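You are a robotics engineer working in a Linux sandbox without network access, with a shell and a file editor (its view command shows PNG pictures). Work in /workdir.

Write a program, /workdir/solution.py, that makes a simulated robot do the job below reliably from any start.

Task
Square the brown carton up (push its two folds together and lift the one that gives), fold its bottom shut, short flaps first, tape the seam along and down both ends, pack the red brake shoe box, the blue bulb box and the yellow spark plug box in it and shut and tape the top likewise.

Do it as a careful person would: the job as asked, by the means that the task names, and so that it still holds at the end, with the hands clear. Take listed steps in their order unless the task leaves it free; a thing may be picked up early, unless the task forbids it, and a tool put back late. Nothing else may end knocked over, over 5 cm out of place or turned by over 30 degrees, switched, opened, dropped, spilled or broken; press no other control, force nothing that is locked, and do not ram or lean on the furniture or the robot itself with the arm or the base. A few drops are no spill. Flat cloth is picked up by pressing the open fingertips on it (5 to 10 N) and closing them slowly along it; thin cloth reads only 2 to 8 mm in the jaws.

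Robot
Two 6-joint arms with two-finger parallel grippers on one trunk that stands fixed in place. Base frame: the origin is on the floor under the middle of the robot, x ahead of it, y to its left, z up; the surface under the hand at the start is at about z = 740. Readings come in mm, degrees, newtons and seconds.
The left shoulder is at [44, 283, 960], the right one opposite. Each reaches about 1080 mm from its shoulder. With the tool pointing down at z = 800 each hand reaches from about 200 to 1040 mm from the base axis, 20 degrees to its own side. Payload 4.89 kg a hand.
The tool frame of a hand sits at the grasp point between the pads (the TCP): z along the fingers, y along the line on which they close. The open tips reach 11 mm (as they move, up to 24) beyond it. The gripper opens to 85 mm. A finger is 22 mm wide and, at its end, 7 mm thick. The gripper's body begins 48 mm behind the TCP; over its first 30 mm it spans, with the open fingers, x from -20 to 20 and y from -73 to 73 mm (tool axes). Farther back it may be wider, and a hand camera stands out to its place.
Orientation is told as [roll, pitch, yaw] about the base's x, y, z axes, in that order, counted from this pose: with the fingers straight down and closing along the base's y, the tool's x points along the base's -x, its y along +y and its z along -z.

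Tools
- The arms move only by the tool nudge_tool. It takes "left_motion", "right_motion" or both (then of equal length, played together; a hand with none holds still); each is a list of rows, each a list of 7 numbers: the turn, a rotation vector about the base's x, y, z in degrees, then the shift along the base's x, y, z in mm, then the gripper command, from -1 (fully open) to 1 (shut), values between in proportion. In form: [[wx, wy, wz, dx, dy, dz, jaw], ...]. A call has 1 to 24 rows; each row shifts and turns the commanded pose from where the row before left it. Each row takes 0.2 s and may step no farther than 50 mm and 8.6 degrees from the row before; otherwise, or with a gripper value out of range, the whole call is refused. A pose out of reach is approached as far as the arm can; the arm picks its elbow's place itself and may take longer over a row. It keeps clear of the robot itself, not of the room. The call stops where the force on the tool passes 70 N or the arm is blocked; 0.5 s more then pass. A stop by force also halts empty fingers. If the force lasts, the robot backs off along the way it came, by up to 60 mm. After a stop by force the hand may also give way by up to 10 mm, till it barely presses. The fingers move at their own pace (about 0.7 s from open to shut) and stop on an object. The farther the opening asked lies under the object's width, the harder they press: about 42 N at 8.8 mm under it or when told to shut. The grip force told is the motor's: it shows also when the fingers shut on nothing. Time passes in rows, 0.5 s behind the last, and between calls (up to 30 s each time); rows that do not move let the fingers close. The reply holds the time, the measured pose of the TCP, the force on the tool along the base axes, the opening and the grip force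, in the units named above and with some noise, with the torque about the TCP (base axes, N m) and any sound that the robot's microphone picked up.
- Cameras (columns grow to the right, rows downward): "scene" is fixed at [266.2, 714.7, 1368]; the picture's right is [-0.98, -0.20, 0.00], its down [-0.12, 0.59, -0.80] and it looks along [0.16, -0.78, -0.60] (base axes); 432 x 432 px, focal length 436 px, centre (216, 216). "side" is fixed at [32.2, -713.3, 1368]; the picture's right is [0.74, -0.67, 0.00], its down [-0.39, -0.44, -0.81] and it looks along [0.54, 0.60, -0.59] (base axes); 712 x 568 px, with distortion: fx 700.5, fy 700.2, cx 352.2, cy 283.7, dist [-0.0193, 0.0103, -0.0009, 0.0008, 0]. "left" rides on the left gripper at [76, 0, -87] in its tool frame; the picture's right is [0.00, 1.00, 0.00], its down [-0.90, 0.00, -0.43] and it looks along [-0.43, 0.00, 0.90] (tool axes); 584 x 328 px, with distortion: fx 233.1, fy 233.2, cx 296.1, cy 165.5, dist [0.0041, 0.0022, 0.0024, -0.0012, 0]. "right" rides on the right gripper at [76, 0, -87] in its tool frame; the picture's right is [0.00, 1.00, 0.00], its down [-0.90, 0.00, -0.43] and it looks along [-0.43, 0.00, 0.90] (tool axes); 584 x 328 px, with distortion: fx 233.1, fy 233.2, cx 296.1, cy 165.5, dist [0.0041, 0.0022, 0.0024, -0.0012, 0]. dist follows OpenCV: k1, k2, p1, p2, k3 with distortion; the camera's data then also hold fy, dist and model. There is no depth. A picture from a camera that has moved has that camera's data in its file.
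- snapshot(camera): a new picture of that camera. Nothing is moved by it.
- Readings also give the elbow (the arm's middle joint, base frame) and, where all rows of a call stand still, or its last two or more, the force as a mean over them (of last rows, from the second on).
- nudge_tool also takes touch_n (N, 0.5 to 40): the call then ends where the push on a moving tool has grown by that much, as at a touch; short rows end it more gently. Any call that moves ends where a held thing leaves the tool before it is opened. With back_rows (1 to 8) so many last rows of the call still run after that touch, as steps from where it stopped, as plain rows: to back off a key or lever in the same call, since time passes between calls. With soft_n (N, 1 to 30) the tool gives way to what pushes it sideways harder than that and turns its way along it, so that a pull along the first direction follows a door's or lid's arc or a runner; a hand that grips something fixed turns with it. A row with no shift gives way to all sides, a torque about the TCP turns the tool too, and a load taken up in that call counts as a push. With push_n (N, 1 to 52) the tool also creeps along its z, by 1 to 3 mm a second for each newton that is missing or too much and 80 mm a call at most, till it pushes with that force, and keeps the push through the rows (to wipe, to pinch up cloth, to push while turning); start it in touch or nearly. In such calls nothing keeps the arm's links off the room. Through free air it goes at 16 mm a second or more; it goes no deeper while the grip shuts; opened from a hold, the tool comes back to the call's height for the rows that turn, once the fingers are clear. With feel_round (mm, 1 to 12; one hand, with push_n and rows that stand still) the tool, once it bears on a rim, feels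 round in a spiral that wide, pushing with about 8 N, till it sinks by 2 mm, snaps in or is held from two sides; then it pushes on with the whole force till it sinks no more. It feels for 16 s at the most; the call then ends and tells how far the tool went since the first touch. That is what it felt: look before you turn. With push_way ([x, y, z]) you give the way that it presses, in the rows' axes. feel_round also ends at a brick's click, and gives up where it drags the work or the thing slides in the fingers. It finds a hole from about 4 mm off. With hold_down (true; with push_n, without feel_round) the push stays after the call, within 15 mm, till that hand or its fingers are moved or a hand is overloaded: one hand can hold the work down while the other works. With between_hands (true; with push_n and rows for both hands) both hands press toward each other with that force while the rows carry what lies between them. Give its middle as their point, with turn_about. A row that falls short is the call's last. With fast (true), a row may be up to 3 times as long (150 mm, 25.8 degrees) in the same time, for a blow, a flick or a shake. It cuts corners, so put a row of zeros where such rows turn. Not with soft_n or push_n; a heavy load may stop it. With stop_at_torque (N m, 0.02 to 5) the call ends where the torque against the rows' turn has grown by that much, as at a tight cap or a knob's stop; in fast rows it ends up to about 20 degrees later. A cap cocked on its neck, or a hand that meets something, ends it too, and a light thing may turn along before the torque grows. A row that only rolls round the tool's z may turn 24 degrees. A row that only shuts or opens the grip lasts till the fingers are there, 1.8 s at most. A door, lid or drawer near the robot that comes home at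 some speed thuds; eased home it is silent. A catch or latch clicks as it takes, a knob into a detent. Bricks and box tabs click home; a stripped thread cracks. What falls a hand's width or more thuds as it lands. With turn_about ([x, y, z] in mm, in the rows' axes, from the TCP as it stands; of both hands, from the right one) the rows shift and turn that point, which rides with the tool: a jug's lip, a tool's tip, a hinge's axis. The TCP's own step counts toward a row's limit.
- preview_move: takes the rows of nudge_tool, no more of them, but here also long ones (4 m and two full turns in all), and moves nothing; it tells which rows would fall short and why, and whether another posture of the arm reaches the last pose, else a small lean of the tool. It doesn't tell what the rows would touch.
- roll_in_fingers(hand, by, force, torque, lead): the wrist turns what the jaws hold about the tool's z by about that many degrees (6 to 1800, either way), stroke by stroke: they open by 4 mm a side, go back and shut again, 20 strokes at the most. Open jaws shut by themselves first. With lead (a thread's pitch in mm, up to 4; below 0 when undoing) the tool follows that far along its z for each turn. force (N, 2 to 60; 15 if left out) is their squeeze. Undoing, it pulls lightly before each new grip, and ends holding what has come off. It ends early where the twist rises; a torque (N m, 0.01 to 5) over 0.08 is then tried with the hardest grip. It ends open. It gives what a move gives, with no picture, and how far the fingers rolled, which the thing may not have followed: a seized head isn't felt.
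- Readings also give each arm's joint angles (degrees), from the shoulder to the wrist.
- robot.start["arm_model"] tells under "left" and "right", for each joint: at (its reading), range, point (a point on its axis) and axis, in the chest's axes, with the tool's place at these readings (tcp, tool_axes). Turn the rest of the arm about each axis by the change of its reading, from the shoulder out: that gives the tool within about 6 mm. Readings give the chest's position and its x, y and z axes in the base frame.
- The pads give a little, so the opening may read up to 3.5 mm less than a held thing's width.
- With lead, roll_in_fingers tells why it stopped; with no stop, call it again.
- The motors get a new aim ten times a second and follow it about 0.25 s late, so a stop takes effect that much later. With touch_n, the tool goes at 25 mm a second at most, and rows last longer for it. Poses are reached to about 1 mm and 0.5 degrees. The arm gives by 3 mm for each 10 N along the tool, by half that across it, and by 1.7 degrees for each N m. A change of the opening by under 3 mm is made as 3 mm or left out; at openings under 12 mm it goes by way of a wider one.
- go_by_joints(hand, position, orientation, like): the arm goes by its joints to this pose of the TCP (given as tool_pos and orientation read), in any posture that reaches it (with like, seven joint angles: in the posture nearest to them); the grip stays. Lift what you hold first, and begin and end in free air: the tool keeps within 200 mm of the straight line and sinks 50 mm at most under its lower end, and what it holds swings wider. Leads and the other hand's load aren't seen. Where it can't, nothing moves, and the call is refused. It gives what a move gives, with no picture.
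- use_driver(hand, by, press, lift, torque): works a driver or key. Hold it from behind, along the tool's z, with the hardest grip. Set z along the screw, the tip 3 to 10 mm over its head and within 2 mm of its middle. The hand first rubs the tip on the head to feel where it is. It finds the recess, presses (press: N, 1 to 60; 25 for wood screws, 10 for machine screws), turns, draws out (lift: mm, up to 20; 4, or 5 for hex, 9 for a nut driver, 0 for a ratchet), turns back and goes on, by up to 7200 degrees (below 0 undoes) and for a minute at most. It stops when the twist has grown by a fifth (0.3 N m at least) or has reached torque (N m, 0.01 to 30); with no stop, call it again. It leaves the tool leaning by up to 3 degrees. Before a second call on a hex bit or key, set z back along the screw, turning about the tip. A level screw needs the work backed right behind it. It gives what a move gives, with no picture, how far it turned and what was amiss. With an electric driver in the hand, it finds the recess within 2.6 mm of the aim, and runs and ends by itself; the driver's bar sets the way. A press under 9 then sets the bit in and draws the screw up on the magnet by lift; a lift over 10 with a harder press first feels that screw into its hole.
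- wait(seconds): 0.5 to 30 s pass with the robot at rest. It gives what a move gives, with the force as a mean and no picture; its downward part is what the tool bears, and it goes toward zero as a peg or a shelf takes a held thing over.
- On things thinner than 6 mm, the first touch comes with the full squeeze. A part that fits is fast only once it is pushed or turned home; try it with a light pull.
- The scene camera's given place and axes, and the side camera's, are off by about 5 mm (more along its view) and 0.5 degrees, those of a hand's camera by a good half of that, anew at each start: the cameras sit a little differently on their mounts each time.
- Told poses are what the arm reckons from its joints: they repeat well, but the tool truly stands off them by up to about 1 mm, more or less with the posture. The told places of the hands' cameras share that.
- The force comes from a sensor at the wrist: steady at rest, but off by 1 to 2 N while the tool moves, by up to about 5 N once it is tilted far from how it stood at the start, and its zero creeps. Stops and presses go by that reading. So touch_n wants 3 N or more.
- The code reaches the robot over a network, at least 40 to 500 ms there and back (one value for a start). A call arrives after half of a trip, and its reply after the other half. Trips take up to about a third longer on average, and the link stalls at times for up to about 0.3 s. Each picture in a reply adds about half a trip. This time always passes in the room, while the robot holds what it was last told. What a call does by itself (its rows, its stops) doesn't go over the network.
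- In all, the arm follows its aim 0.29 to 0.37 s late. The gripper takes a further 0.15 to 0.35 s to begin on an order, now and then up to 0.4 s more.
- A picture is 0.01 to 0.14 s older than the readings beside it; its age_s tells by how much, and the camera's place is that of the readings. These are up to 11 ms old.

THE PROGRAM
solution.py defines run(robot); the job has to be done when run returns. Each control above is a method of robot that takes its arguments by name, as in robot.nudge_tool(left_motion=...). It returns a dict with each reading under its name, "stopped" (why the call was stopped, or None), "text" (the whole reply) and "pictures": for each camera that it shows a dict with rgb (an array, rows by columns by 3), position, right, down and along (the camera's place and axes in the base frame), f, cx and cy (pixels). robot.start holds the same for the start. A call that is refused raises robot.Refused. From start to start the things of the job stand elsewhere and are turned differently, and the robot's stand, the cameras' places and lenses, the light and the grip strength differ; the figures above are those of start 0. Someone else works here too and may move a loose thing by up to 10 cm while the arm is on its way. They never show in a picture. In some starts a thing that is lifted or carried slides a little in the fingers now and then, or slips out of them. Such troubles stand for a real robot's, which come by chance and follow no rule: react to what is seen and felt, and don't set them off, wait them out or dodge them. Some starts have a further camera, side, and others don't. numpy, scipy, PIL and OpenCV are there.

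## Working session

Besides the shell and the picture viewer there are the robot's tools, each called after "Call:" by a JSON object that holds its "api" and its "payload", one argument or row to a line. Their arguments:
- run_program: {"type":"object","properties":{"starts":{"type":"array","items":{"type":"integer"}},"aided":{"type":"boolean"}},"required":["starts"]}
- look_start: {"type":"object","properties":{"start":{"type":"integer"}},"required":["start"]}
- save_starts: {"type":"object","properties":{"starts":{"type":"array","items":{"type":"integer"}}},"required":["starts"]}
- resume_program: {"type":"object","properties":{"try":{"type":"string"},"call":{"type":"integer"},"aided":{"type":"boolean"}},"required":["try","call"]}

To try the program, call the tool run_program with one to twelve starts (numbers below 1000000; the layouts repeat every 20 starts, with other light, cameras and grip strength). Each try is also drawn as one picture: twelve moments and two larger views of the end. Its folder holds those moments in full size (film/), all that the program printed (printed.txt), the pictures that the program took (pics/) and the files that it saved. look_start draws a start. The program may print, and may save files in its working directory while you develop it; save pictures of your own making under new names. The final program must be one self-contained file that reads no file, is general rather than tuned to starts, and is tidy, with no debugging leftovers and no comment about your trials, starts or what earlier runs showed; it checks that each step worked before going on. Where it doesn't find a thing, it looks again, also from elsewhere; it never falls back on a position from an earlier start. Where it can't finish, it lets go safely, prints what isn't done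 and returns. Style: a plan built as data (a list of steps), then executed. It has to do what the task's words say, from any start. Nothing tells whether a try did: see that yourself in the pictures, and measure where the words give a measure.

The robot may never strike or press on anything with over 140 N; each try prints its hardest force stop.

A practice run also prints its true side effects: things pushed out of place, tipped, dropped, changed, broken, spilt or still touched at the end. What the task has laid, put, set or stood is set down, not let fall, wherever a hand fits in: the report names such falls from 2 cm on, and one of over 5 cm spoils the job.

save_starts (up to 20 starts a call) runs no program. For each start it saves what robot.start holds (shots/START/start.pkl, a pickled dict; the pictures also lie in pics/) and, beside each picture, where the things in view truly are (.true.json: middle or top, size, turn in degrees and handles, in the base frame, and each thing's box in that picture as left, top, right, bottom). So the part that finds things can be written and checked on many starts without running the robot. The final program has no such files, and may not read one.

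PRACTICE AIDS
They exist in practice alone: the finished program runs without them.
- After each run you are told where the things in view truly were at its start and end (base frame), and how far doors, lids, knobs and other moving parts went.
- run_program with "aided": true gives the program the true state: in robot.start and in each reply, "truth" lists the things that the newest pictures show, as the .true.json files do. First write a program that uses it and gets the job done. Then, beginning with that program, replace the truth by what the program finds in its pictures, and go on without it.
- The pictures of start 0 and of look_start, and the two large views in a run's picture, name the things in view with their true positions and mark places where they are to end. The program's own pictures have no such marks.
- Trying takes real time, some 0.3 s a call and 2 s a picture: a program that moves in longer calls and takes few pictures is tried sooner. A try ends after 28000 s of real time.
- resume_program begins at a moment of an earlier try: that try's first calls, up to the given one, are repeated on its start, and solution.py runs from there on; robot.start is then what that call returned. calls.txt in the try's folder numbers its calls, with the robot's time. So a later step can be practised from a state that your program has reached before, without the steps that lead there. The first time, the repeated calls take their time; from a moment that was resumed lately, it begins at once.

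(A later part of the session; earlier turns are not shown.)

```bash
cd /workdir; cat dev/places.py; cat dev/aid2.py; cat dev/build.sh
```

```text
# ---------------------------------------------------------------- choosing where to work

ENOUGH = 40.0
# Standing on its open flaps, the carton turns a little as the long flaps are pressed shut.
SWAY = pose(R=rot(Z, 3))
BOTTOM_SHUT = np.repeat((90, 0), 4).reshape(2, 2, 2)


def by_hand(hands, poses):
    """The poses of each of two hands, from an array of poses whose last index is the hand."""
    return dict(zip(hands, np.moveaxis(np.array(poses), -3, 0)))


def pair_room(poses, hands, widths, blocks):
    """The least clearance of each choice in an array of poses [choice, moment, hand]."""
    return least_room({h: (poses[:, :, i], hand_spheres(w)) for i, (h, w) in enumerate(zip(hands, widths))}, blocks)


def best_place(ground, ys, yaws, tests, cost):
    """The place on the table with the most room under all tests, less its cost; and that score.

    Each test sees only the places still in the race, and the best few are tried again more finely."""
    choices = flat_pose(*cuboid(ground.front + np.arange(110, 340, 18), ys, yaws).T)
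    for _ in range(2):
        room = np.full(len(choices), ENOUGH)
        for test in tests:
            keep = room >= min(np.sort(room)[-160:][0], 0)
            choices = choices[keep]
            batches = np.array_split(choices, len(choices) // 60 + 1)
            room = np.minimum(room[keep], np.concatenate([test(batch) for batch in batches]))
        scores = room - cost(choices)
        best = choices[np.argsort(-scores)[:4]]
        choices = (best[:, None] @ flat_pose(*cuboid((-7, 0, 7), (-7, 0, 7), (-3, 0, 3)).T, z=0)).reshape(-1, 4, 4)
    return best[0], scores.max()


def beside_fold(T, ground):
    """Where the hand that is to squeeze a fold at the pose T comes down, and its room to the fold and other things."""
    spots = cuboid(np.arange(6, 23, 2), np.arange(-40, 41, 10), (0,))
    poses = T @ np.array([pose(spot + OVERLAP * X) for spot in spots])
    room = ground.beside(place(poses, cuboid((-11, 11), (-38, -25, 25, 38), (0,)))).min(1) - 8
    room = np.minimum(room, spots[:, 0])
    best = np.argmax(room - np.abs(spots[:, 1]) / 20)
    return poses[best], room[best]


def lifting_place(flat, goal, angle):
    """The carton slides from where it lies to its goal while it is lifted."""
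    return slide(flat, goal, np.interp(angle, (15, 60), (0, 1)))


def lifting_hands(flat, goal, angles, mirrored):
    hands = np.array([squaring_hands(a) for a in angles])
    places = np.stack([lifting_place(flat, goal, a) for a in angles], -3)
    return places[..., None, :, :] @ (MIRROR @ hands @ MIRROR if mirrored else hands)


def dragging_place(flat, mirrored, ground):
    """A place near by at which the hands get at both folds of the flat carton; None if they do where it lies."""
    def room(at):
        poses = lifting_hands(at, at, [FLAT], mirrored)
        arms = pair_room(poses[None], HANDS[::-1] if mirrored else HANDS, (60, 50), {})[0]
        return min(arms - 14, *(beside_fold(T, ground)[1] for T in poses[0]))

    def worth(d):
        way = np.array([shifted(flat, t * d) for t in (0.25, 0.5, 0.75, 1)])
        outline = cuboid(np.linspace(-121, 121 + SHORT, 14), np.linspace(-134, 134, 10), (0,))
        return min(room(way[-1]), ground.room_for(way, outline).min(), 15) - np.linalg.norm(d) / 20

    steps = np.arange(-100, 101, 20)
    return None if room(flat) > 2 else shifted(flat, max(cuboid(steps, steps, (0,)), key=worth))


def carrying_hands(start, goal, roll, quarter, tilt, folds, fractions):
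    """Hand poses [moment, hand] that carry the clamped carton just over the table and roll it by `quarter`."""
    hands = [clamp_hands(middle_height(roll + quarter * t, folds) + 15, tilt + quarter * t, -8) for t in fractions]
    return np.stack([slide(start, goal, t) for t in fractions], -3)[..., None, :, :] @ np.array(hands)


def carrying_room(start, goal, roll, quarter, tilt, folds, blocks):
    """Clearance for carrying the carton to each of the goals, and for the hands' ways in and out."""
    path = carrying_hands(start, goal, roll, quarter, tilt, folds, np.linspace(0, 1, 5))
    come, go = (F[:, None, None] @ clamp_hover(middle_height(roll + q, folds), tilt + q)
                for F, q in ((start + 0 * goal, 0), (goal, quarter)))
    return pair_room(np.concatenate([come, path, go], 1), HANDS, (70, 70), blocks)


def clamp_hover(height, tilt):
    return backed(clamp_hands(height, tilt, 38), 30)


def squaring_place(flat, ground, blocks):
    """Where to square and turn the carton; whether the left hand lifts it."""
    def leaning_carton(choices):
        rooms = []
        for angle in (28, 38, 48, 60, 90, 137):
            section = [(u + d * cosd(angle), d * sind(angle)) for u in np.linspace(-124, 124, 7) for d in (0,)]
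            section += [(u + d * cosd(angle), d * sind(angle)) for u in (-124, 124) for d in (45, 90, 130, 170)]
            points = place(lifting_place(flat, choices, angle),
                           [(u, v, z) for u, z in section for v in np.linspace(-136, 136, 5)])
            rooms.append(np.min([blocks[name].distance(points) for name in blocks if name != 'table'], (0, 2)))
        return np.min(rooms, 0) + 15

    def turning(choices):
        level = choices @ pose(R=rot(Z, 180 * mirrored))
        return np.max([np.minimum(*[carrying_room(level, level, roll, -90, tilt, BOTTOM_SHUT, blocks)
                                    for roll in (180, 90)]) for tilt in (30, 45)], 0)

    def lifting(choices):
        hands, high = HANDS[::-1] if mirrored else HANDS, {n: b for n, b in blocks.items() if n != 'table'}
        both = pair_room(lifting_hands(flat, choices, (30, 42, 54, 70, 94), mirrored), hands, (60, 50), high)
        alone = lifting_hands(flat, choices, (115, 137), mirrored)[:, :, 1]
        return np.minimum(both + 10, least_room({hands[1]: (alone, hand_spheres(50))}, high))

    def cost(choices):
        turn = np.abs(wrap(yaw_of(choices) - yaw_of(flat)))
        return 0.02 * np.linalg.norm(choices[:, :2, 3] - flat[:2, 3], axis=1) + 0.06 * turn

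    outline = cuboid((-124, 0, 134), (-136, 0, 136), (0,))
    tests = [lambda choices: ground.room_for(choices, outline), leaning_carton, turning, lifting]
    found = []
    for mirrored in (False, True):
        yaws = np.arange(-90, -55, 10) + 180 * mirrored
        if np.abs(wrap(yaws - yaw_of(flat))).min() < 100:
            found.append((*best_place(ground, np.arange(-340, 20, 18), yaws, tests, cost), mirrored))
    goal, _, mirrored = max(found, key=lambda f: f[1])
    return goal, mirrored


def folding_room(places, end, kind, hands, blocks):
    moments = [pose(60 * Z) @ flap_hands(kind, 0, 20)] + [flap_hands(kind, a) for a in (0, PUSHED_TO[end, kind])]
    if (end, kind) == (TOP, LONG_FLAPS):
        moments += [(flap_hands(kind, COVERING)[0], keeping_hand(up)) for up in (-10, 125)]
    return pair_room((places @ pose(RIM_HEIGHT[end] * Z))[:, None, None] @ np.array(moments), hands, (50, 50), blocks)


def folding_hands(at, end, kind, blocks):
    """Which hand takes which of two facing flaps."""
    return max((HANDS, HANDS[::-1]), key=lambda hands: folding_room(at[None], end, kind, hands, blocks))


def taping_room(places, end, blocks):
    def free(stop):
        return gun_at(*stop) @ GUN_HOLD

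    def on(run, i):
        return free((*run[i], run[3]))

    first, second = holding_hand(*FIRST_HOLD)[0], holding_hand(*SECOND_HOLD)[0]
    stops = [GUN_ARRIVES, (-AT_END - 16, -56, FIRST_END[3]), *ROUND_FIRST_EDGE]
    moments = [(first, T) for T in (*map(free, stops), on(FIRST_END, 1))]
    moments += [(shifted(first, 25 * Z), free((FIRST_HOLD_UNTIL, ON_SEAM, SEAM[3]))),
                (shifted(second, 50 * Z), free((SECOND_HOLD_FROM, ON_SEAM, SEAM[3])))]
    moments += [(second, T) for T in (on(SEAM, 1), on(SECOND_END, 0), on(SECOND_END, 1), *map(free, GUN_LEAVES))]
    poses = by_hand(HANDS, (places @ pose(RIM_HEIGHT[end] * Z))[:, None, None] @ np.array(moments))
    with_gun = np.vstack([hand_spheres(HANDLE_WIDTH), riding(GUN_SPHERES, GUN_HOLD)])
    return least_room({'left': (poses['left'], hand_spheres(WIDE)), 'right': (poses['right'], with_gun)}, blocks)


def packing_hands(hue, size, way):
    """Tool poses over the carton's place: above it, inside its flaps, over the box's spot, and on it."""
    down = packed_pose(hue, size, way) @ box_grip(hue, size)
    inside = pose((0.6 * down[0, 3], -22 * down[1, 0], down[2, 3] + 48), packed_level(hue, way))
    return np.array([shifted(inside, 160 * Z), inside, shifted(down, 42 * Z), down])


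def packed_level(hue, way):
    return (flat_pose(0, 0, yaw_of(packed_pose(hue, BOX_SIZES[hue], way))) @ pose(R=DOWN))[:3, :3]


def packing_room(places, way, blocks):
    moments = np.array([packing_hands(hue, size, way)[[0, 3]] for hue, size in BOX_SIZES.items()])
    high = {name: b for name, b in blocks.items() if name != 'table'}
    return least_room({'left': (places[:, None, None] @ moments, hand_spheres(56))}, high).min(1)


def closing_tests(ground, blocks):
    """Tests of the room that the carton leaves, at a place, for folding, taping and packing."""
    def folding(choices):
        return np.min([np.max([folding_room(choices, end, kind, hands, blocks) for hands in (HANDS, HANDS[::-1])], 0)
                       for end in (BOTTOM, TOP) for kind in (SHORT_FLAPS, LONG_FLAPS)], 0)

    return [lambda c: ground.room_for(c, FOOTPRINT), lambda c: taping_room(c @ SWAY, BOTTOM, blocks),
            lambda c: taping_room(c, TOP, blocks), folding,
            lambda c: np.max([packing_room(c, way, blocks) for way in range(4)], 0)]


def closing_place(turning, ground, blocks):
    """Where the carton is to stand for folding, taping and packing."""
    def carrying(choices):
        return np.max([carrying_room(turning, choices, 0, 0, t, BOTTOM_SHUT, blocks) for t in (-45, -30, 0, 15)], 0)

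    def cost(choices):
        way = np.linalg.norm(choices[:, :2, 3] - turning[:2, 3], axis=1)
        return 0.01 * way + 0.15 * ground.overhang(choices, FOOTPRINT) + 0.2 * np.abs(yaw_of(choices) + 126)

    return best_place(ground, np.arange(-330, -40, 18), np.arange(-164, -105, 7),
                      closing_tests(ground, blocks) + [carrying], cost)[0]


# ---------------------------------------------------------------- practice only
import base64, json, pickle, sys, time, traceback, zlib
def r1(v,n=1): return np.round(v,n).tolist()
class Counting:
    def __init__(s,robot,n): s.r,s.n,s.start,s.Refused=robot,n,robot.start,robot.Refused
    def __getattr__(s,k):
        def call(**a):
            s.n+=1; t0=time.perf_counter(); r=getattr(s.r,k)(**a); WALL[k]=WALL.get(k,0)+time.perf_counter()-t0; return r
        return call
NAMES={'carton':'brown carton','tape gun':'red tape gun','red box':'red brake shoe box','blue box':'blue bulb box','yellow box':'yellow spark plug box'}
WALL={}; T0=time.perf_counter(); LOG=open('log.txt','w'); TEXT=open('text.txt','w'); BRIEF=[]
class Dev(Job):
    verbose=0; troubles=0; most=7
    def __init__(s,robot,n=0):
        super().__init__(Counting(robot,n)); s.T={}; s.seen=[]; s.note_truth(robot.start); s.keep=True
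    def note_truth(s,r):
        L=r.get('truth') or []
        for t in L:
            n=t['name'].replace('brown carton ',''); o=s.T.get(n); s.T[n]=t
        s.seen=[t['name'].replace('brown carton ','') for t in L]
    def snapshot(s,c,name=None):
        r=s.robot.snapshot(camera=c); s.note_truth(r); pic=r['pictures'][c]; name=name or 'c%03d%s'%(s.robot.n,c[0])
        if s.keep:
            cv2.imwrite(name+'.png',pic['rgb'][:,:,::-1])
            json.dump({**{k:(v.tolist() if isinstance(v,np.ndarray) else v) for k,v in pic.items() if k!='rgb'},'truth':r.get('truth'),'hand':c,'tint':r1(s.tints.get(c,0),4),'mount':r1(s.mounts.get(c,0),6),
                   'carton':s.carton.place is not None and [s.carton.place.tolist(),float(s.carton.lean),float(s.carton.roll),s.carton.folds.tolist()],
                   'read':{k:v for k,v in s.read.items() if k.startswith(('left_','right_'))}},open(name+'.json','w'))
        return {**pic,'hidden':s.in_front(c) if c in HANDS else []}
    def say(s,*a,brief=False):
        line='[%d %.0fs] '%(s.robot.n,s.read['t'])+' '.join(map(str,a)); print(line,file=LOG,flush=True)
        if brief: BRIEF.append(line[:170])
    def state(s,tag,cam=None):
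        s.snapshot(cam or ('side' if 'side' in s.robot.start['pictures'] or s.side else 'scene'),tag); c=s.T.get('brown carton',{})
        s.say(tag,c.get('centre'),c.get('yaw'),c.get('tilt'),'' if 'brown carton' in s.seen else 'old',' '.join(''.join(w[0] for w in n.split())+str(round(t['now'])) for n,t in sorted(s.T.items(),key=lambda x:x[0][::-1]) if 'now' in t and n in s.seen))
    side=False
    def attempt(s,step,*a):
        r=super().attempt(step,*a)
        if r:
            s.say('TROUBLE',step.__name__,a,r,brief=True); s.rim=None; s.state('t%d'%s.robot.n); s.troubles+=1
            if s.troubles>=s.most or s.read['t']>1700: raise KeyError('enough')
        return r
    def run(s,paths,*a,**k):
        ok=super().run(paths,*a,**k)
        e={h:r1(apart(s.aim[h],s.pose(h))) for h in paths}
        if max(max(d[0]/14,d[1]/6) for d in e.values())>1 or s.verbose>2 or (not ok and 'touch_n' not in k):
            s.say('   OFF',e,{h:r1(s.read[h+'_joint angles'],0) for h in paths},s.read['stopped'])
        return ok
    def reach(s,goals,n=7.0):
        try: super().reach(goals,n)
        except Trouble:
            s.say('  reach F',{h:r1(s.force(h)) for h in goals},s.read['stopped']); raise
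        if s.verbose and n>10: s.state('p%d'%s.robot.n)
    def squeeze(s,*a):
        f=super().squeeze(*a); s.say('squeeze',r1(f)); return f
    def carry(s,goal,q,t):
        s.say('carry',xy(s.carton.place),s.carton.roll,'->',xy(goal),q,t,'room',r1(carrying_room(s.carton.place,goal[None],s.carton.roll,q,t,s.carton.folds,s.clutter()))); super().carry(goal,q,t)
    def check_hold(s,thing):
        super().check_hold(thing); o=''; tool=s.pose(thing.hand); t=s.T.get(NAMES[thing.name]) if NAMES[thing.name] in s.seen else None
        if thing is s.gun:
            if t:
                P=place(inv(tool),[t['centre'],t['handles'][0]])
                model=lambda p:pose(GUN_HOLD[:3,3]+(p[1],0,p[2]),rot(Y,p[0])@GUN_HOLD[:3,:3])
                o=r1(optimize.least_squares(lambda p:(place(inv(model(p)),[(93.3,17.2,0),(0,0,0)])-P).ravel(),[0,0,0]).x)
            s.say('gun in hand',r1([turn_between(GUN_HOLD,thing.hold)[1],*(thing.hold-GUN_HOLD)[[0,2],3]]),'g0 %.0f'%(30-apart(thing.grip,GUN_HOLD)[1]),'N',s.read['right_finger_force'],'true',o,'w',s.width('right'))
        else:
            s.snapshot('left'); t=s.T.get(NAMES[thing.name]) if NAMES[thing.name] in s.seen else None
            s.say('box in hand','w',s.width('left'),t and ('true',r1(place(thing.grip@inv(tool),t['centre'])),t['tilt']))
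    def fetch_gun(s):
        t=s.T['red tape gun']; s.say('FETCH',s.gun.posture,xy(s.gun.place),'true',t['handles'],t['yaw'],t['tilt'],brief=True); super().fetch_gun()
    def roll(s,rim,*a):
        s.rim=rim; log=[]
        for p in super().roll(rim,*a):
            log.append(r1((inv(rim)@s.pose('right')@inv(s.gun.hold)@pose(ROLLER))[:3,3],0)); yield p
        s.say('rolled',log[0],log[-1],s.sounds.count('rip')); s.rim=None
        if s.verbose: s.state('r%d'%s.robot.n)
    rim=None
    def hold_flaps(s,rim,hold,*a):
        super().hold_flaps(rim,hold,*a); T=holding_hand(*hold)[0]; s.say('held',r1((inv(rim)@s.pose('left')-T)[:3,3]))
        if s.verbose: s.state('h%d'%s.robot.n)
    def touch(s,hand,*a):
        r=super().touch(hand,*a); s.say('  touch',hand,r1(r),r1(s.force(hand)),(s.read['stopped'] or '')[:60]); return r
    def note(s,reply):
        super().note(reply)
        print(s.robot.n,reply.get('text','').replace('\n',' | ')[:1500],file=TEXT,flush=True)
        if s.rim is not None: s.say('    roller',r1((inv(s.rim)@s.pose('right')@inv(s.gun.hold)@pose(ROLLER))[:3,3]),'F',r1(s.force('right')@s.rim[:3,:3]),'M',r1(s.read['right_wrist_torque']@s.rim[:3,:3],2),'w',s.width('right'),'L',r1(s.force('left')@s.rim[:3,:3]),reply.get('heard'))
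        elif reply.get('heard') and 'rip' not in str(reply['heard']): s.say('heard',reply['heard'])
    def save(s,k):
        d={a:v for a,v in s.__dict__.items() if a not in('robot','read','random','T','seen','keep','verbose','troubles','most')}
        def plain(v):
            if isinstance(v,(Thing,Block,Ground)): return ('obj',type(v).__name__,id(v),{a:(np.float16(b) if a=='free' else plain(b)) for a,b in v.__dict__.items()})
            if isinstance(v,dict): return {a:plain(b) for a,b in v.items()}
            return v
        open('state%s.txt'%k,'w').write('%d %s'%(s.robot.n,base64.b64encode(zlib.compress(pickle.dumps(plain(d)))).decode()))
    def restore(s,text):
        n,blob=text.split(); s.robot.n=int(n); made={}
        def real(v):
            if isinstance(v,tuple) and len(v)==4 and isinstance(v[0],str) and v[0]=='obj':
                if v[2] not in made:
                    made[v[2]]=o=object.__new__(globals()[v[1]]); o.__dict__.update({a:(np.float64(b) if a=='free' else real(b)) for a,b in v[3].items()})
                return made[v[2]]
            if isinstance(v,dict): return {a:real(b) for a,b in v.items()}
            return v
        s.__dict__.update(real(pickle.loads(zlib.decompress(base64.b64decode(blob)))))
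xy=lambda T:(round(T[0,3]),round(T[1,3]),round(float(yaw_of(T))))
JOB=[None]
_fit=Thing.best_fit
def best_fit(t,pictures,within):
    T,total,q=_fit(t,pictures,within); s=JOB[0]; n=NAMES.get(t.name); o=''
    if T is not None and n in s.T:
        u=s.T[n]; c=place(T,(93.3,17.2,0)) if t is s.gun else T[:3,3]; d=c[:2]-u['centre'][:2]
        if t is s.carton and t.lean==90:
            W=[s.T[w]['centre'] for w in('left wall','right wall') if w in s.seen]
            d=c[:2]-np.mean(W,0)[:2] if len(W)==2 else d*np.nan
        o='err %s %.1f'%(r1(d),wrap(yaw_of(T)-u['yaw'],0,180))
    sh=(t.lean,int(t.roll),np.int32(t.folds).ravel().tolist()) if t is s.carton else t.shape
    s.say('  fit',t.name,str(sh).replace(' ',''),xy(T) if T is not None else None,'q%.2f'%q,'n%d'%total,o); return T,total,q
Thing.best_fit=best_fit
_seen=Carton.tape_seen
def tape_seen(c,*a):
    r=_seen(c,*a); JOB[0].say('tape seen',r1(r,2)); return r
Carton.tape_seen=tape_seen
def begin(robot):
    JOB[0]=job=Dev(robot); job.side='side' in robot.start['pictures']
    if STATE: job.restore(STATE)
    return job
def steps(job,first,last=None,states=True):
    global print
    real=print; print=lambda *a,**k: real(*a,**k) if k else None
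    try:
        for k,entry in list(enumerate(PLAN))[first:last]:
            job.say('==',k,entry[0],'wall %.0f'%(time.perf_counter()-T0),{k:round(v) for k,v in WALL.items()})
            if not job.do(*entry): job.say('GAVE UP at',k,brief=True); break
            if states: job.state('s%d'%k)
            job.save(k+1)
        else: job.say('all done',brief=True)
    except Exception: job.say(traceback.format_exc()); BRIEF.append(traceback.format_exc()[-500:])
    real('\n'.join(BRIEF[:7]+BRIEF[7:][-1:]))
#!/bin/bash
# usage: build.sh final | build.sh [statefile] < body
cd /workdir
cat dev/core.py dev/motion.py dev/sight.py dev/things.py dev/places.py dev/job.py > /tmp/base.py
if [ "$1" = final ]; then cp /tmp/base.py solution.py; else
{ cat /tmp/base.py dev/aid2.py; if [ -n "$1" ]; then echo "STATE='$(cat $1)'"; echo "resume at call $(cut -d' ' -f1 $1)" >&2; else echo "STATE=None"; fi; cat; } > solution.py; fi
python3 -m py_compile solution.py && python3 -m pyflakes solution.py 2>/dev/null | head
```

View /workdir/runs/063_start59/film.png

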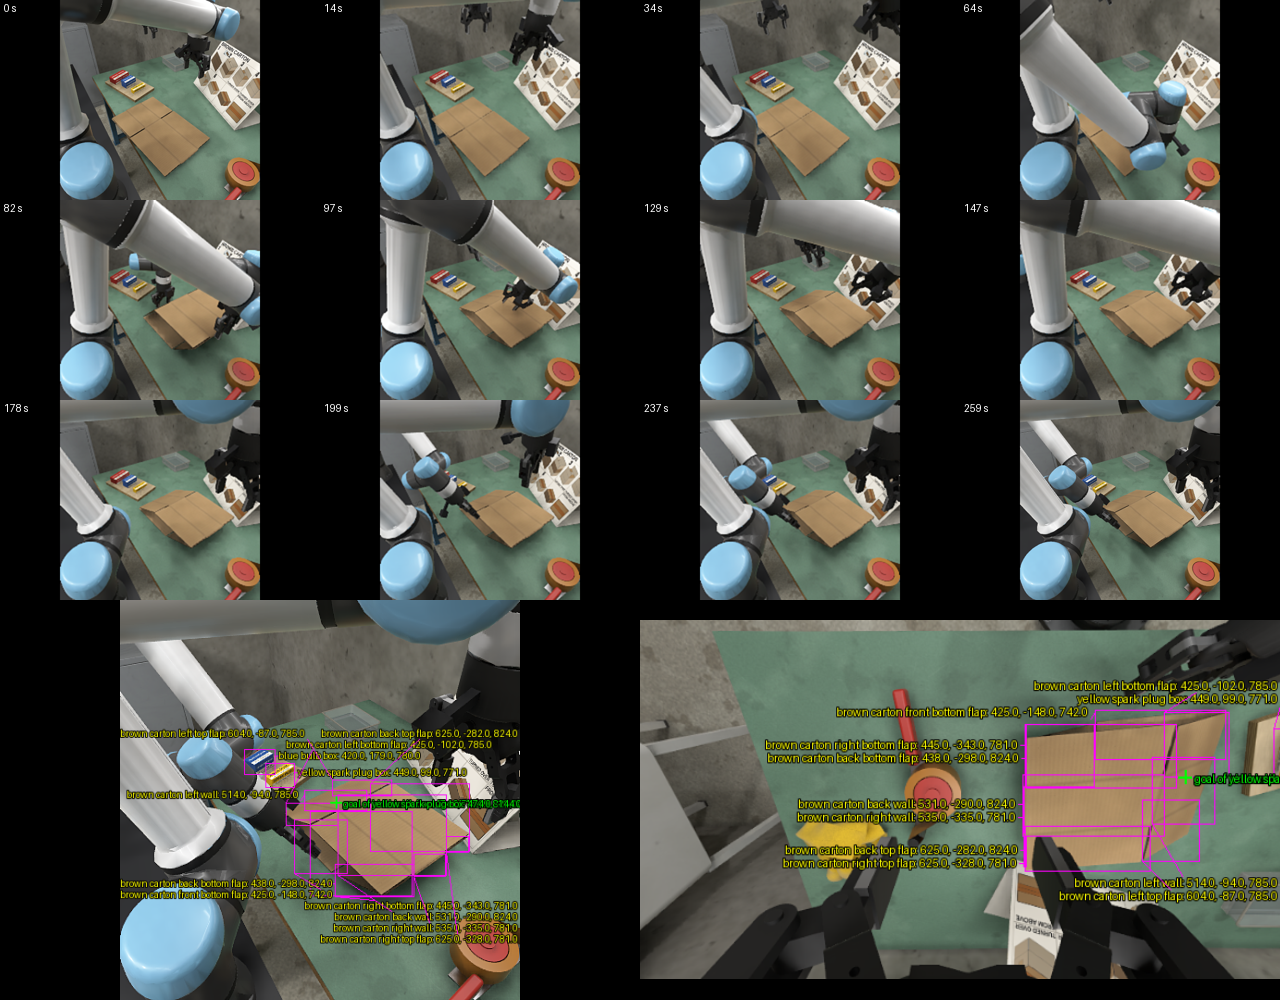

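```bash
cd /workdir; sed -n '/^2[4-9] \|^3[0-9] /p' runs/063_start59/text.txt | cut -c1-1100; sed -n 20,45p runs/063_start59/calls.txt | cut -c1-200
```

```text
24 t: 69.8 | left_tool_pos: [308.3, 16.0, 794.8] | left_orientation: [-0.2, 0.1, -81.0] | left_wrist_force: [0.4, 0.0, 0.0] | left_wrist_torque: [-0.01, 0.05, -0.01] | left_grip_width: 60.4 | left_finger_force: 0.1 | left_joint angles: [41.9, 18.8, 0.0, 127.3, 145.9, 89.9, -39.0] | left_elbow: [157.0, 322.9, 1362.1] | right_tool_pos: [419.0, -447.7, 796.7] | right_orientation: [0.2, 0.0, 98.9] | right_wrist_force: [-0.2, -0.2, 0.3] | right_wrist_torque: [0.04, -0.05, 0.02] | right_grip_width: 50.4 | right_finger_force: 0.1 | right_joint angles: [-26.2, 6.2, 0.0, 145.0, 151.0, 90.1, -125.1] | right_elbow: [104.2, -433.8, 1383.0] | left joints allow a turn about the tool's z of: [130.0, -210.0] | right joints allow a turn about the tool's z of: [300.0, -50.0] | chest position: [0.3, -0.2, 960.0] | chest axes: [[1.0, 0.0, -0.0002], [0.0, 1.0, 0.0001], [0.0002, -0.0001, 1.0]]
25 t: 72.0 | left_tool_pos: [308.8, 15.6, 760.3] | left_orientation: [-0.2, 0.0, -81.0] | left_wrist_force: [-0.1, 0.3, 0.3] | left_wrist_torque: [-0.05, -0.01, 0.0] | left_grip_width: 60.4 | left_finger_force: 0.1 | left_joint angles: [41.9, 23.9, 0.0, 128.1, 151.9, 89.8, -39.0] | left_elbow: [182.9, 300.1, 1349.1] | right_tool_pos: [418.9, -448.0, 762.2] | right_orientation: [0.1, 0.0, 98.9] | right_wrist_force: [-0.2, 0.4, 0.2] | right_wrist_torque: [-0.05, -0.02, 0.0] | right_grip_width: 50.4 | right_finger_force: 0.0 | right_joint angles: [-26.2, 13.7, 0.0, 146.3, 159.9, 90.1, -125.1] | right_elbow: [153.0, -457.9, 1372.9] | left joints allow a turn about the tool's z of: [130.0, -210.0] | right joints allow a turn about the tool's z of: [300.0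, -50.0] | chest position: [0.2, -0.1, 960.0] | chest axes: [[1.0, 0.0, 0.0], [0.0, 1.0, 0.0], [0.0, 0.0, 1.0]]
26 t: 73.8 | left_tool_pos: [349.7, 7.9, 759.9] | left_orientation: [-0.2, 0.0, -80.9] | left_wrist_force: [-2.4, 0.4, 0.4] | left_wrist_torque: [-0.05, -0.07, 0.02] | left_grip_width: 60.0 | left_finger_force: 0.0 | left_joint angles: [39.4, 26.3, 0.0, 123.4, 149.6, 89.8, -41.5] | left_elbow: [201.1, 294.9, 1340.9] | right_tool_pos: [416.3, -431.8, 762.1] | right_orientation: [0.1, 0.0, 98.9] | right_wrist_force: [0.0, -0.4, -0.1] | right_wrist_torque: [0.07, 0.0, 0.0] | right_grip_width: 50.4 | right_finger_force: 0.1 | right_joint angles: [-23.9, 13.4, 0.0, 146.8, 160.2, 90.1, -122.8] | right_elbow: [153.1, -453.8, 1373.0] | left joints allow a turn about the tool's z of: [130.0, -210.0] | right joints allow a turn about the tool's z of: [290.0, -50.0] | chest position: [0.2, -0.1, 960.0] | chest axes: [[1.0, 0.0, 0.0], [0.0, 1.0, 0.0], [0.0, 0.0, 1.0]]
27 t: 75.0 | left_tool_pos: [349.7, 7.9, 759.8] | left_orientation: [-0.2, 0.0, -80.9] | left_wrist_force: [-1.7, 0.3, 0.5] | left_mean force: [-1.87, 0.49, 0.5] | left_wrist_torque: [-0.02, -0.06, 0.03] | left_grip_width: 60.0 | left_finger_force: 0.0 | left_joint angles: [39.4, 26.3, 0.0, 123.4, 149.6, 89.9, -41.5] | left_elbow: [201.1, 294.9, 1340.9] | right_tool_pos: [416.3, -431.9, 762.1] | right_orientation: [0.1, 0.0, 98.9] | right_wrist_force: [-0.3, -0.4, 0.0] | right_mean force: [-0.16, -0.19, -0.02] | right_wrist_torque: [0.07, -0.05, -0.01] | right_grip_width: 50.4 | right_finger_force: 0.1 | right_joint angles: [-23.9, 13.4, 0.0, 146.8, 160.1, 90.1, -122.8] | right_elbow: [153.1, -453.8, 1373.0] | chest position: [0.2, -0.1, 960.0] | chest axes: [[1.0, 0.0, 0.0], [0.0, 1.0, 0.0], [0.0, 0.0, 1.0]]
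28 t: 76.8 | left_tool_pos: [351.5, 0.6, 760.0] | left_orientation: [-0.2, 2.3, -80.8] | left_wrist_force: [-7.4, 47.8, 11.4] | left_wrist_torque: [0.6, 0.03, -0.01] | left_grip_width: 60.8 | left_finger_force: 1.3 | left_joint angles: [40.6, 27.3, 0.0, 120.7, 146.1, 91.3, -40.1] | left_elbow: [203.1, 288.0, 1338.1] | right_tool_pos: [417.1, -424.4, 764.8] | right_orientation: [0.1, 2.3, 99.3] | right_wrist_force: [6.5, -47.8, 0.5] | right_wrist_torque: [-0.66, -0.07, 0.38] | right_grip_width: 50.4 | right_finger_force: 0.6 | right_joint angles: [-21.3, 13.3, 0.0, 147.0, 161.4, 92.0, -120.6] | right_elbow: [154.0, -449.1, 1374.2] | left joints allow a turn about the tool's z of: [130.0, -210.0] | right joints allow a turn about the tool's z of: [290.0, -50.0] | chest position: [0.1, -0.1, 960.0] | chest axes: [[1.0, 0.0, 0.0001], [0.0, 1.0, 0.0], [-0.0001, 0.0, 1.0]]
29 t: 82.4 | left_tool_pos: [495.6, -84.0, 759.2] | left_orientation: [0.1, 0.4, -86.2] | left_wrist_force: [-0.1, 2.7, -1.2] | left_wrist_torque: [0.01, 0.03, -0.03] | left_grip_width: 60.4 | left_finger_force: 0.0 | left_joint angles: [37.7, 40.9, 0.0, 94.6, 135.3, 90.4, -48.5] | left_elbow: [275.7, 244.1, 1280.9] | right_tool_pos: [519.3, -458.1, 885.9] | right_orientation: [10.8, 0.3, 93.9] | right_wrist_force: [-0.4, -2.9, 0.6] | right_wrist_torque: [-0.02, -0.13, -0.04] | right_grip_width: 50.0 | right_finger_force: 0.1 | right_joint angles: [-19.2, 10.4, 0.0, 116.8, 117.4, 94.5, -112.7] | right_elbow: [135.0, -438.9, 1378.1] | left joints allow a turn about the tool's z of: [120.0, -220.0] | right joints allow a turn about the tool's z of: [280.0, -60.0] | chest position: [0.2, -0.1, 960.0] | chest axes: [[1.0, 0.0001, 0.0], [-0.0001, 1.0, 0.0], [0.0, 0.0, 1.0]]
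30 t: 88.0 | left_tool_pos: [526.6, -95.9, 762.7] | left_orientation: [-0.1, -25.3, -87.3] | left_wrist_force: [1.2, 0.9, -1.1] | left_wrist_torque: [0.1, 0.11, -0.07] | left_grip_width: 60.4 | left_finger_force: 0.5 | left_joint angles: [29.3, 41.6, 0.0, 103.3, 158.8, 68.7, -55.4] | left_elbow: [303.0, 276.1, 1278.0] | right_tool_pos: [537.3, -355.8, 923.6] | right_orientation: [26.0, 0.0, 33.1] | right_wrist_force: [-0.6, -2.8, 1.8] | right_wrist_torque: [0.08, -0.07, -0.09] | right_grip_width: 50.4 | right_finger_force: 0.6 | right_joint angles: [-17.1, 11.9, 0.0, 108.7, 100.1, 73.7, -53.2] | right_elbow: [146.0, -439.0, 1376.0] | left joints allow a turn about the tool's z of: [120.0, -230.0] | right joints allow a turn about the tool's z of: [220.0, -120.0] | chest position: [0.2, -0.1, 960.0] | chest axes: [[1.0, 0.0, 0.0], [0.0, 1.0, 0.0], [0.0, 0.0, 1.0]]
31 t: 89.2 | left_tool_pos: [526.5, -94.7, 762.8] | left_orientation: [0.3, -28.4, -87.4] | left_wrist_force: [0.7, -0.1, -1.2] | left_wrist_torque: [0.06, 0.1, -0.08] | left_grip_width: 60.4 | left_finger_force: 0.0 | left_joint angles: [28.3, 41.9, 0.0, 104.9, 162.7, 66.1, -55.7] | left_elbow: [306.9, 278.9, 1276.2] | right_tool_pos: [536.9, -347.9, 923.1] | right_orientation: [26.0, 0.0, 33.0] | right_wrist_force: [0.8, -2.4, 4.1] | right_wrist_torque: [0.13, -0.09, -0.12] | right_grip_width: 51.1 | right_finger_force: 3.9 | right_joint angles: [-16.3, 11.9, 0.0, 108.9, 100.4, 73.4, -52.3] | right_elbow: [146.0, -438.0, 1376.0] | left joints allow a turn about the tool's z of: [120.0, -230.0] | right joints allow a turn about the tool's z of: [220.0, -120.0] | chest position: [0.2, -0.1, 960.0] | chest axes: [[1.0, 0.0, 0.0001], [0.0, 1.0, 0.0], [-0.0001, 0.0, 1.0]]
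32 t: 90.4 | left_tool_pos: [523.1, -41.2, 836.5] | left_orientation: [0.2, -28.6, -87.2] | left_wrist_force: [1.4, 0.1, -1.4] | left_wrist_torque: [0.0, 0.17, -0.11] | left_grip_width: 60.4 | left_finger_force: 0.0 | left_joint angles: [23.6, 29.8, 0.0, 110.9, 154.5, 64.8, -60.4] | left_elbow: [251.0, 329.1, 1329.0] | right_tool_pos: [536.9, -347.9, 921.5] | right_orientation: [26.0, 0.3, 32.8] | right_wrist_force: [-0.5, -1.3, 0.0] | right_wrist_torque: [0.14, -0.04, -0.06] | right_grip_width: 53.2 | right_finger_force: 1.8 | right_joint angles: [-16.3, 12.0, 0.0, 109.0, 100.6, 73.5, -51.9] | right_elbow: [147.0, -437.8, 1376.1] | left joints allow a turn about the tool's z of: [110.0, -230.0] | chest position: [0.4, -0.1, 960.0] | chest axes: [[1.0, 0.0, -0.0002], [0.0, 1.0, 0.0], [0.0002, 0.0, 1.0]] | stopped in row 3 (right hand): the held thing left the tool; the commanded pose is now the measured one
33 t: 92.2 | left_tool_pos: [522.4, -42.3, 1016.0] | left_orientation: [0.2, -28.5, -87.2] | left_wrist_force: [1.0, -0.5, -1.3] | left_wrist_torque: [0.07, 0.13, -0.1] | left_grip_width: 60.4 | left_finger_force: 0.0 | left_joint angles: [23.8, 14.4, 0.0, 100.8, 129.0, 64.9, -60.3] | left_elbow: [154.1, 371.0, 1371.8] | right_tool_pos: [536.8, -347.8, 921.7] | right_orientation: [25.9, 0.3, 32.8] | right_wrist_force: [-0.5, -0.9, 0.2] | right_wrist_torque: [0.09, -0.05, -0.04] | right_grip_width: 50.0 | right_finger_force: 0.1 | right_joint angles: [-16.2, 12.0, 0.0, 109.0, 100.6, 73.5, -51.9] | right_elbow: [147.0, -437.8, 1376.1] | left joints allow a turn about the tool's z of: [110.0, -230.0] | chest position: [0.2, -0.1, 960.0] | chest axes: [[1.0, 0.0, 0.0], [0.0, 1.0, 0.0], [0.0, 0.0, 1.0]]
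34 t: 97.4 | left_tool_pos: [522.5, -42.4, 1015.8] | left_orientation: [0.2, -28.5, -87.2] | left_wrist_force: [1.1, -0.2, -1.4] | left_wrist_torque: [0.03, 0.13, -0.1] | left_grip_width: 60.4 | left_finger_force: 0.0 | left_joint angles: [23.7, 14.4, 0.0, 100.8, 129.0, 64.8, -60.4] | left_elbow: [154.1, 371.0, 1371.8] | right_tool_pos: [531.7, -255.9, 869.7] | right_orientation: [25.9, 0.3, 32.8] | right_wrist_force: [-0.6, -0.6, 0.3] | right_wrist_torque: [0.05, -0.06, -0.03] | right_grip_width: 50.0 | right_finger_force: 0.0 | right_joint angles: [-6.4, 16.6, 0.0, 113.1, 112.4, 70.3, -42.1] | right_elbow: [181.0, -426.1, 1367.1] | right joints allow a turn about the tool's z of: [210.0, -130.0] | chest position: [0.2, -0.1, 960.0] | chest axes: [[1.0, 0.0, 0.0], [0.0, 1.0, 0.0], [0.0, 0.0, 1.0]]
35 t: 101.6 | left_tool_pos: [522.5, -42.4, 1015.8] | left_orientation: [0.2, -28.5, -87.2] | left_wrist_force: [1.1, -0.4, -1.3] | left_mean force: [1.06, -0.31, -1.39] | left_wrist_torque: [0.06, 0.14, -0.1] | left_grip_width: 60.4 | left_finger_force: 0.1 | left_joint angles: [23.7, 14.4, 0.0, 100.8, 129.0, 64.8, -60.4] | left_elbow: [154.1, 371.0, 1371.8] | right_tool_pos: [531.7, -256.0, 869.8] | right_orientation: [25.9, 0.3, 32.8] | right_wrist_force: [-0.6, -0.7, 0.2] | right_mean force: [-0.57, -0.82, 0.27] | right_wrist_torque: [0.07, -0.07, -0.05] | right_grip_width: 50.0 | right_finger_force: 0.1 | right_joint angles: [-6.4, 16.5, 0.0, 113.1, 112.4, 70.3, -42.1] | right_elbow: [181.0, -426.1, 1367.1] | chest position: [0.2, -0.1, 960.0] | chest axes: [[1.0, 0.0, 0.0], [0.0, 1.0, 0.0], [0.0, 0.0, 1.0]]
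36 t: 104.2 | left_tool_pos: [522.5, -42.5, 1015.8] | left_orientation: [0.2, -28.5, -87.2] | left_wrist_force: [1.0, -0.5, -1.4] | left_wrist_torque: [0.07, 0.12, -0.1] | left_grip_width: 60.4 | left_finger_force: 0.0 | left_joint angles: [23.7, 14.4, 0.0, 100.8, 129.0, 64.8, -60.4] | left_elbow: [154.1, 371.0, 1371.8] | right_tool_pos: [535.4, -326.0, 918.8] | right_orientation: [25.9, 0.2, 32.7] | right_wrist_force: [-0.3, -0.5, 0.2] | right_wrist_torque: [0.05, -0.03, -0.03] | right_grip_width: 50.0 | right_finger_force: 0.0 | right_joint angles: [-14.0, 12.0, 0.0, 109.6, 102.0, 72.7, -49.7] | right_elbow: [146.9, -435.2, 1376.0] | right joints allow a turn about the tool's z of: [220.0, -120.0] | chest position: [0.2, -0.2, 960.0] | chest axes: [[1.0, 0.0, 0.0], [0.0, 1.0, 0.0001], [0.0, -0.0001, 1.0]]
37 t: 106.0 | left_tool_pos: [522.5, -42.4, 1015.8] | left_orientation: [0.2, -28.5, -87.2] | left_wrist_force: [1.0, -0.6, -1.5] | left_wrist_torque: [0.07, 0.13, -0.1] | left_grip_width: 60.4 | left_finger_force: 0.0 | left_joint angles: [23.7, 14.4, 0.0, 100.8, 129.0, 64.8, -60.4] | left_elbow: [154.1, 371.0, 1371.8] | right_tool_pos: [536.3, -341.1, 938.9] | right_orientation: [25.9, 0.3, 32.8] | right_wrist_force: [-0.9, -1.1, 0.3] | right_wrist_torque: [0.13, -0.09, -0.09] | right_grip_width: 50.0 | right_finger_force: 0.0 | right_joint angles: [-15.5, 10.7, 0.0, 107.8, 98.3, 73.3, -51.2] | right_elbow: [138.0, -434.1, 1378.0] | right joints allow a turn about the tool's z of: [220.0, -120.0] | chest position: [0.2, -0.1, 960.0] | chest axes: [[1.0, 0.0, 0.0], [0.0, 1.0, 0.0], [0.0, 0.0, 1.0]]
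38 t: 108.0 | left_tool_pos: [522.5, -42.5, 1015.8] | left_orientation: [0.2, -28.5, -87.2] | left_wrist_force: [1.0, -0.4, -1.4] | left_wrist_torque: [0.06, 0.13, -0.09] | left_grip_width: 60.4 | left_finger_force: 0.1 | left_joint angles: [23.7, 14.4, 0.0, 100.8, 129.0, 64.8, -60.4] | left_elbow: [154.1, 371.0, 1371.8] | right_tool_pos: [538.6, -390.8, 999.0] | right_orientation: [25.9, 0.2, 32.7] | right_wrist_force: [-0.3, -1.0, 0.3] | right_wrist_torque: [0.1, -0.03, -0.05] | right_grip_width: 50.0 | right_finger_force: 0.0 | right_joint angles: [-20.7, 8.0, 0.0, 101.0, 87.6, 75.1, -56.2] | right_elbow: [118.0, -433.9, 1380.9] | right joints allow a turn about the tool's z of: [230.0, -110.0] | chest position: [0.2, -0.1, 960.0] | chest axes: [[1.0, 0.0, 0.0], [0.0, 1.0, 0.0], [0.0, 0.0, 1.0]]
39 t: 111.8 | left_tool_pos: [470.7, -193.4, 1072.2] | left_orientation: [9.6, 10.3, -178.1] | left_wrist_force: [0.6, -0.4, -0.6] | left_mean force: [0.55, -0.47, -0.6] | left_wrist_torque: [0.08, 0.05, -0.02] | left_grip_width: 60.4 | left_finger_force: 0.1 | left_joint angles: [46.1, 25.6, 0.0, 73.2, 112.8, 91.1, -133.0] | left_elbow: [182.1, 283.0, 1343.0] | right_tool_pos: [538.4, -390.6, 998.8] | right_orientation: [25.9, 0.3, 32.7] | right_wrist_force: [-0.6, -1.2, 0.2] | right_mean force: [-0.41, -1.12, 0.33] | right_wrist_torque: [0.14, -0.07, -0.08] | right_grip_width: 50.0 | right_finger_force: 0.1 | right_joint angles: [-20.7, 8.0, 0.0, 101.0, 87.5, 75.1, -56.2] | right_elbow: [118.0, -433.9, 1380.9] | left joints allow a turn about the tool's z of: [40.0, -300.0] | chest position: [0.2, -0.1, 960.0] | chest axes: [[1.0, 0.0, 0.0], [0.0, 1.0, 0.0], [0.0, 0.0, 1.0]]
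20 64.0 s nudge_tool
21 68.0 s nudge_tool
22 68.1 s snapshot
23 68.4 s snapshot
24 69.8 s nudge_tool
25 72.0 s nudge_tool
26 73.8 s nudge_tool
27 75.0 s wait
28 76.8 s nudge_tool
29 82.4 s nudge_tool
30 88.0 s nudge_tool
31 89.2 s nudge_tool
32 90.4 s nudge_tool
33 92.2 s nudge_tool
34 97.4 s nudge_tool
35 101.6 s wait
36 104.2 s nudge_tool
37 106.0 s nudge_tool
38 108.0 s nudge_tool
39 111.8 s nudge_tool
40 112.0 s snapshot
41 112.3 s snapshot
42 128.7 s snapshot
43 132.5 s nudge_tool
44 138.2 s nudge_tool
45 139.1 s nudge_tool
```

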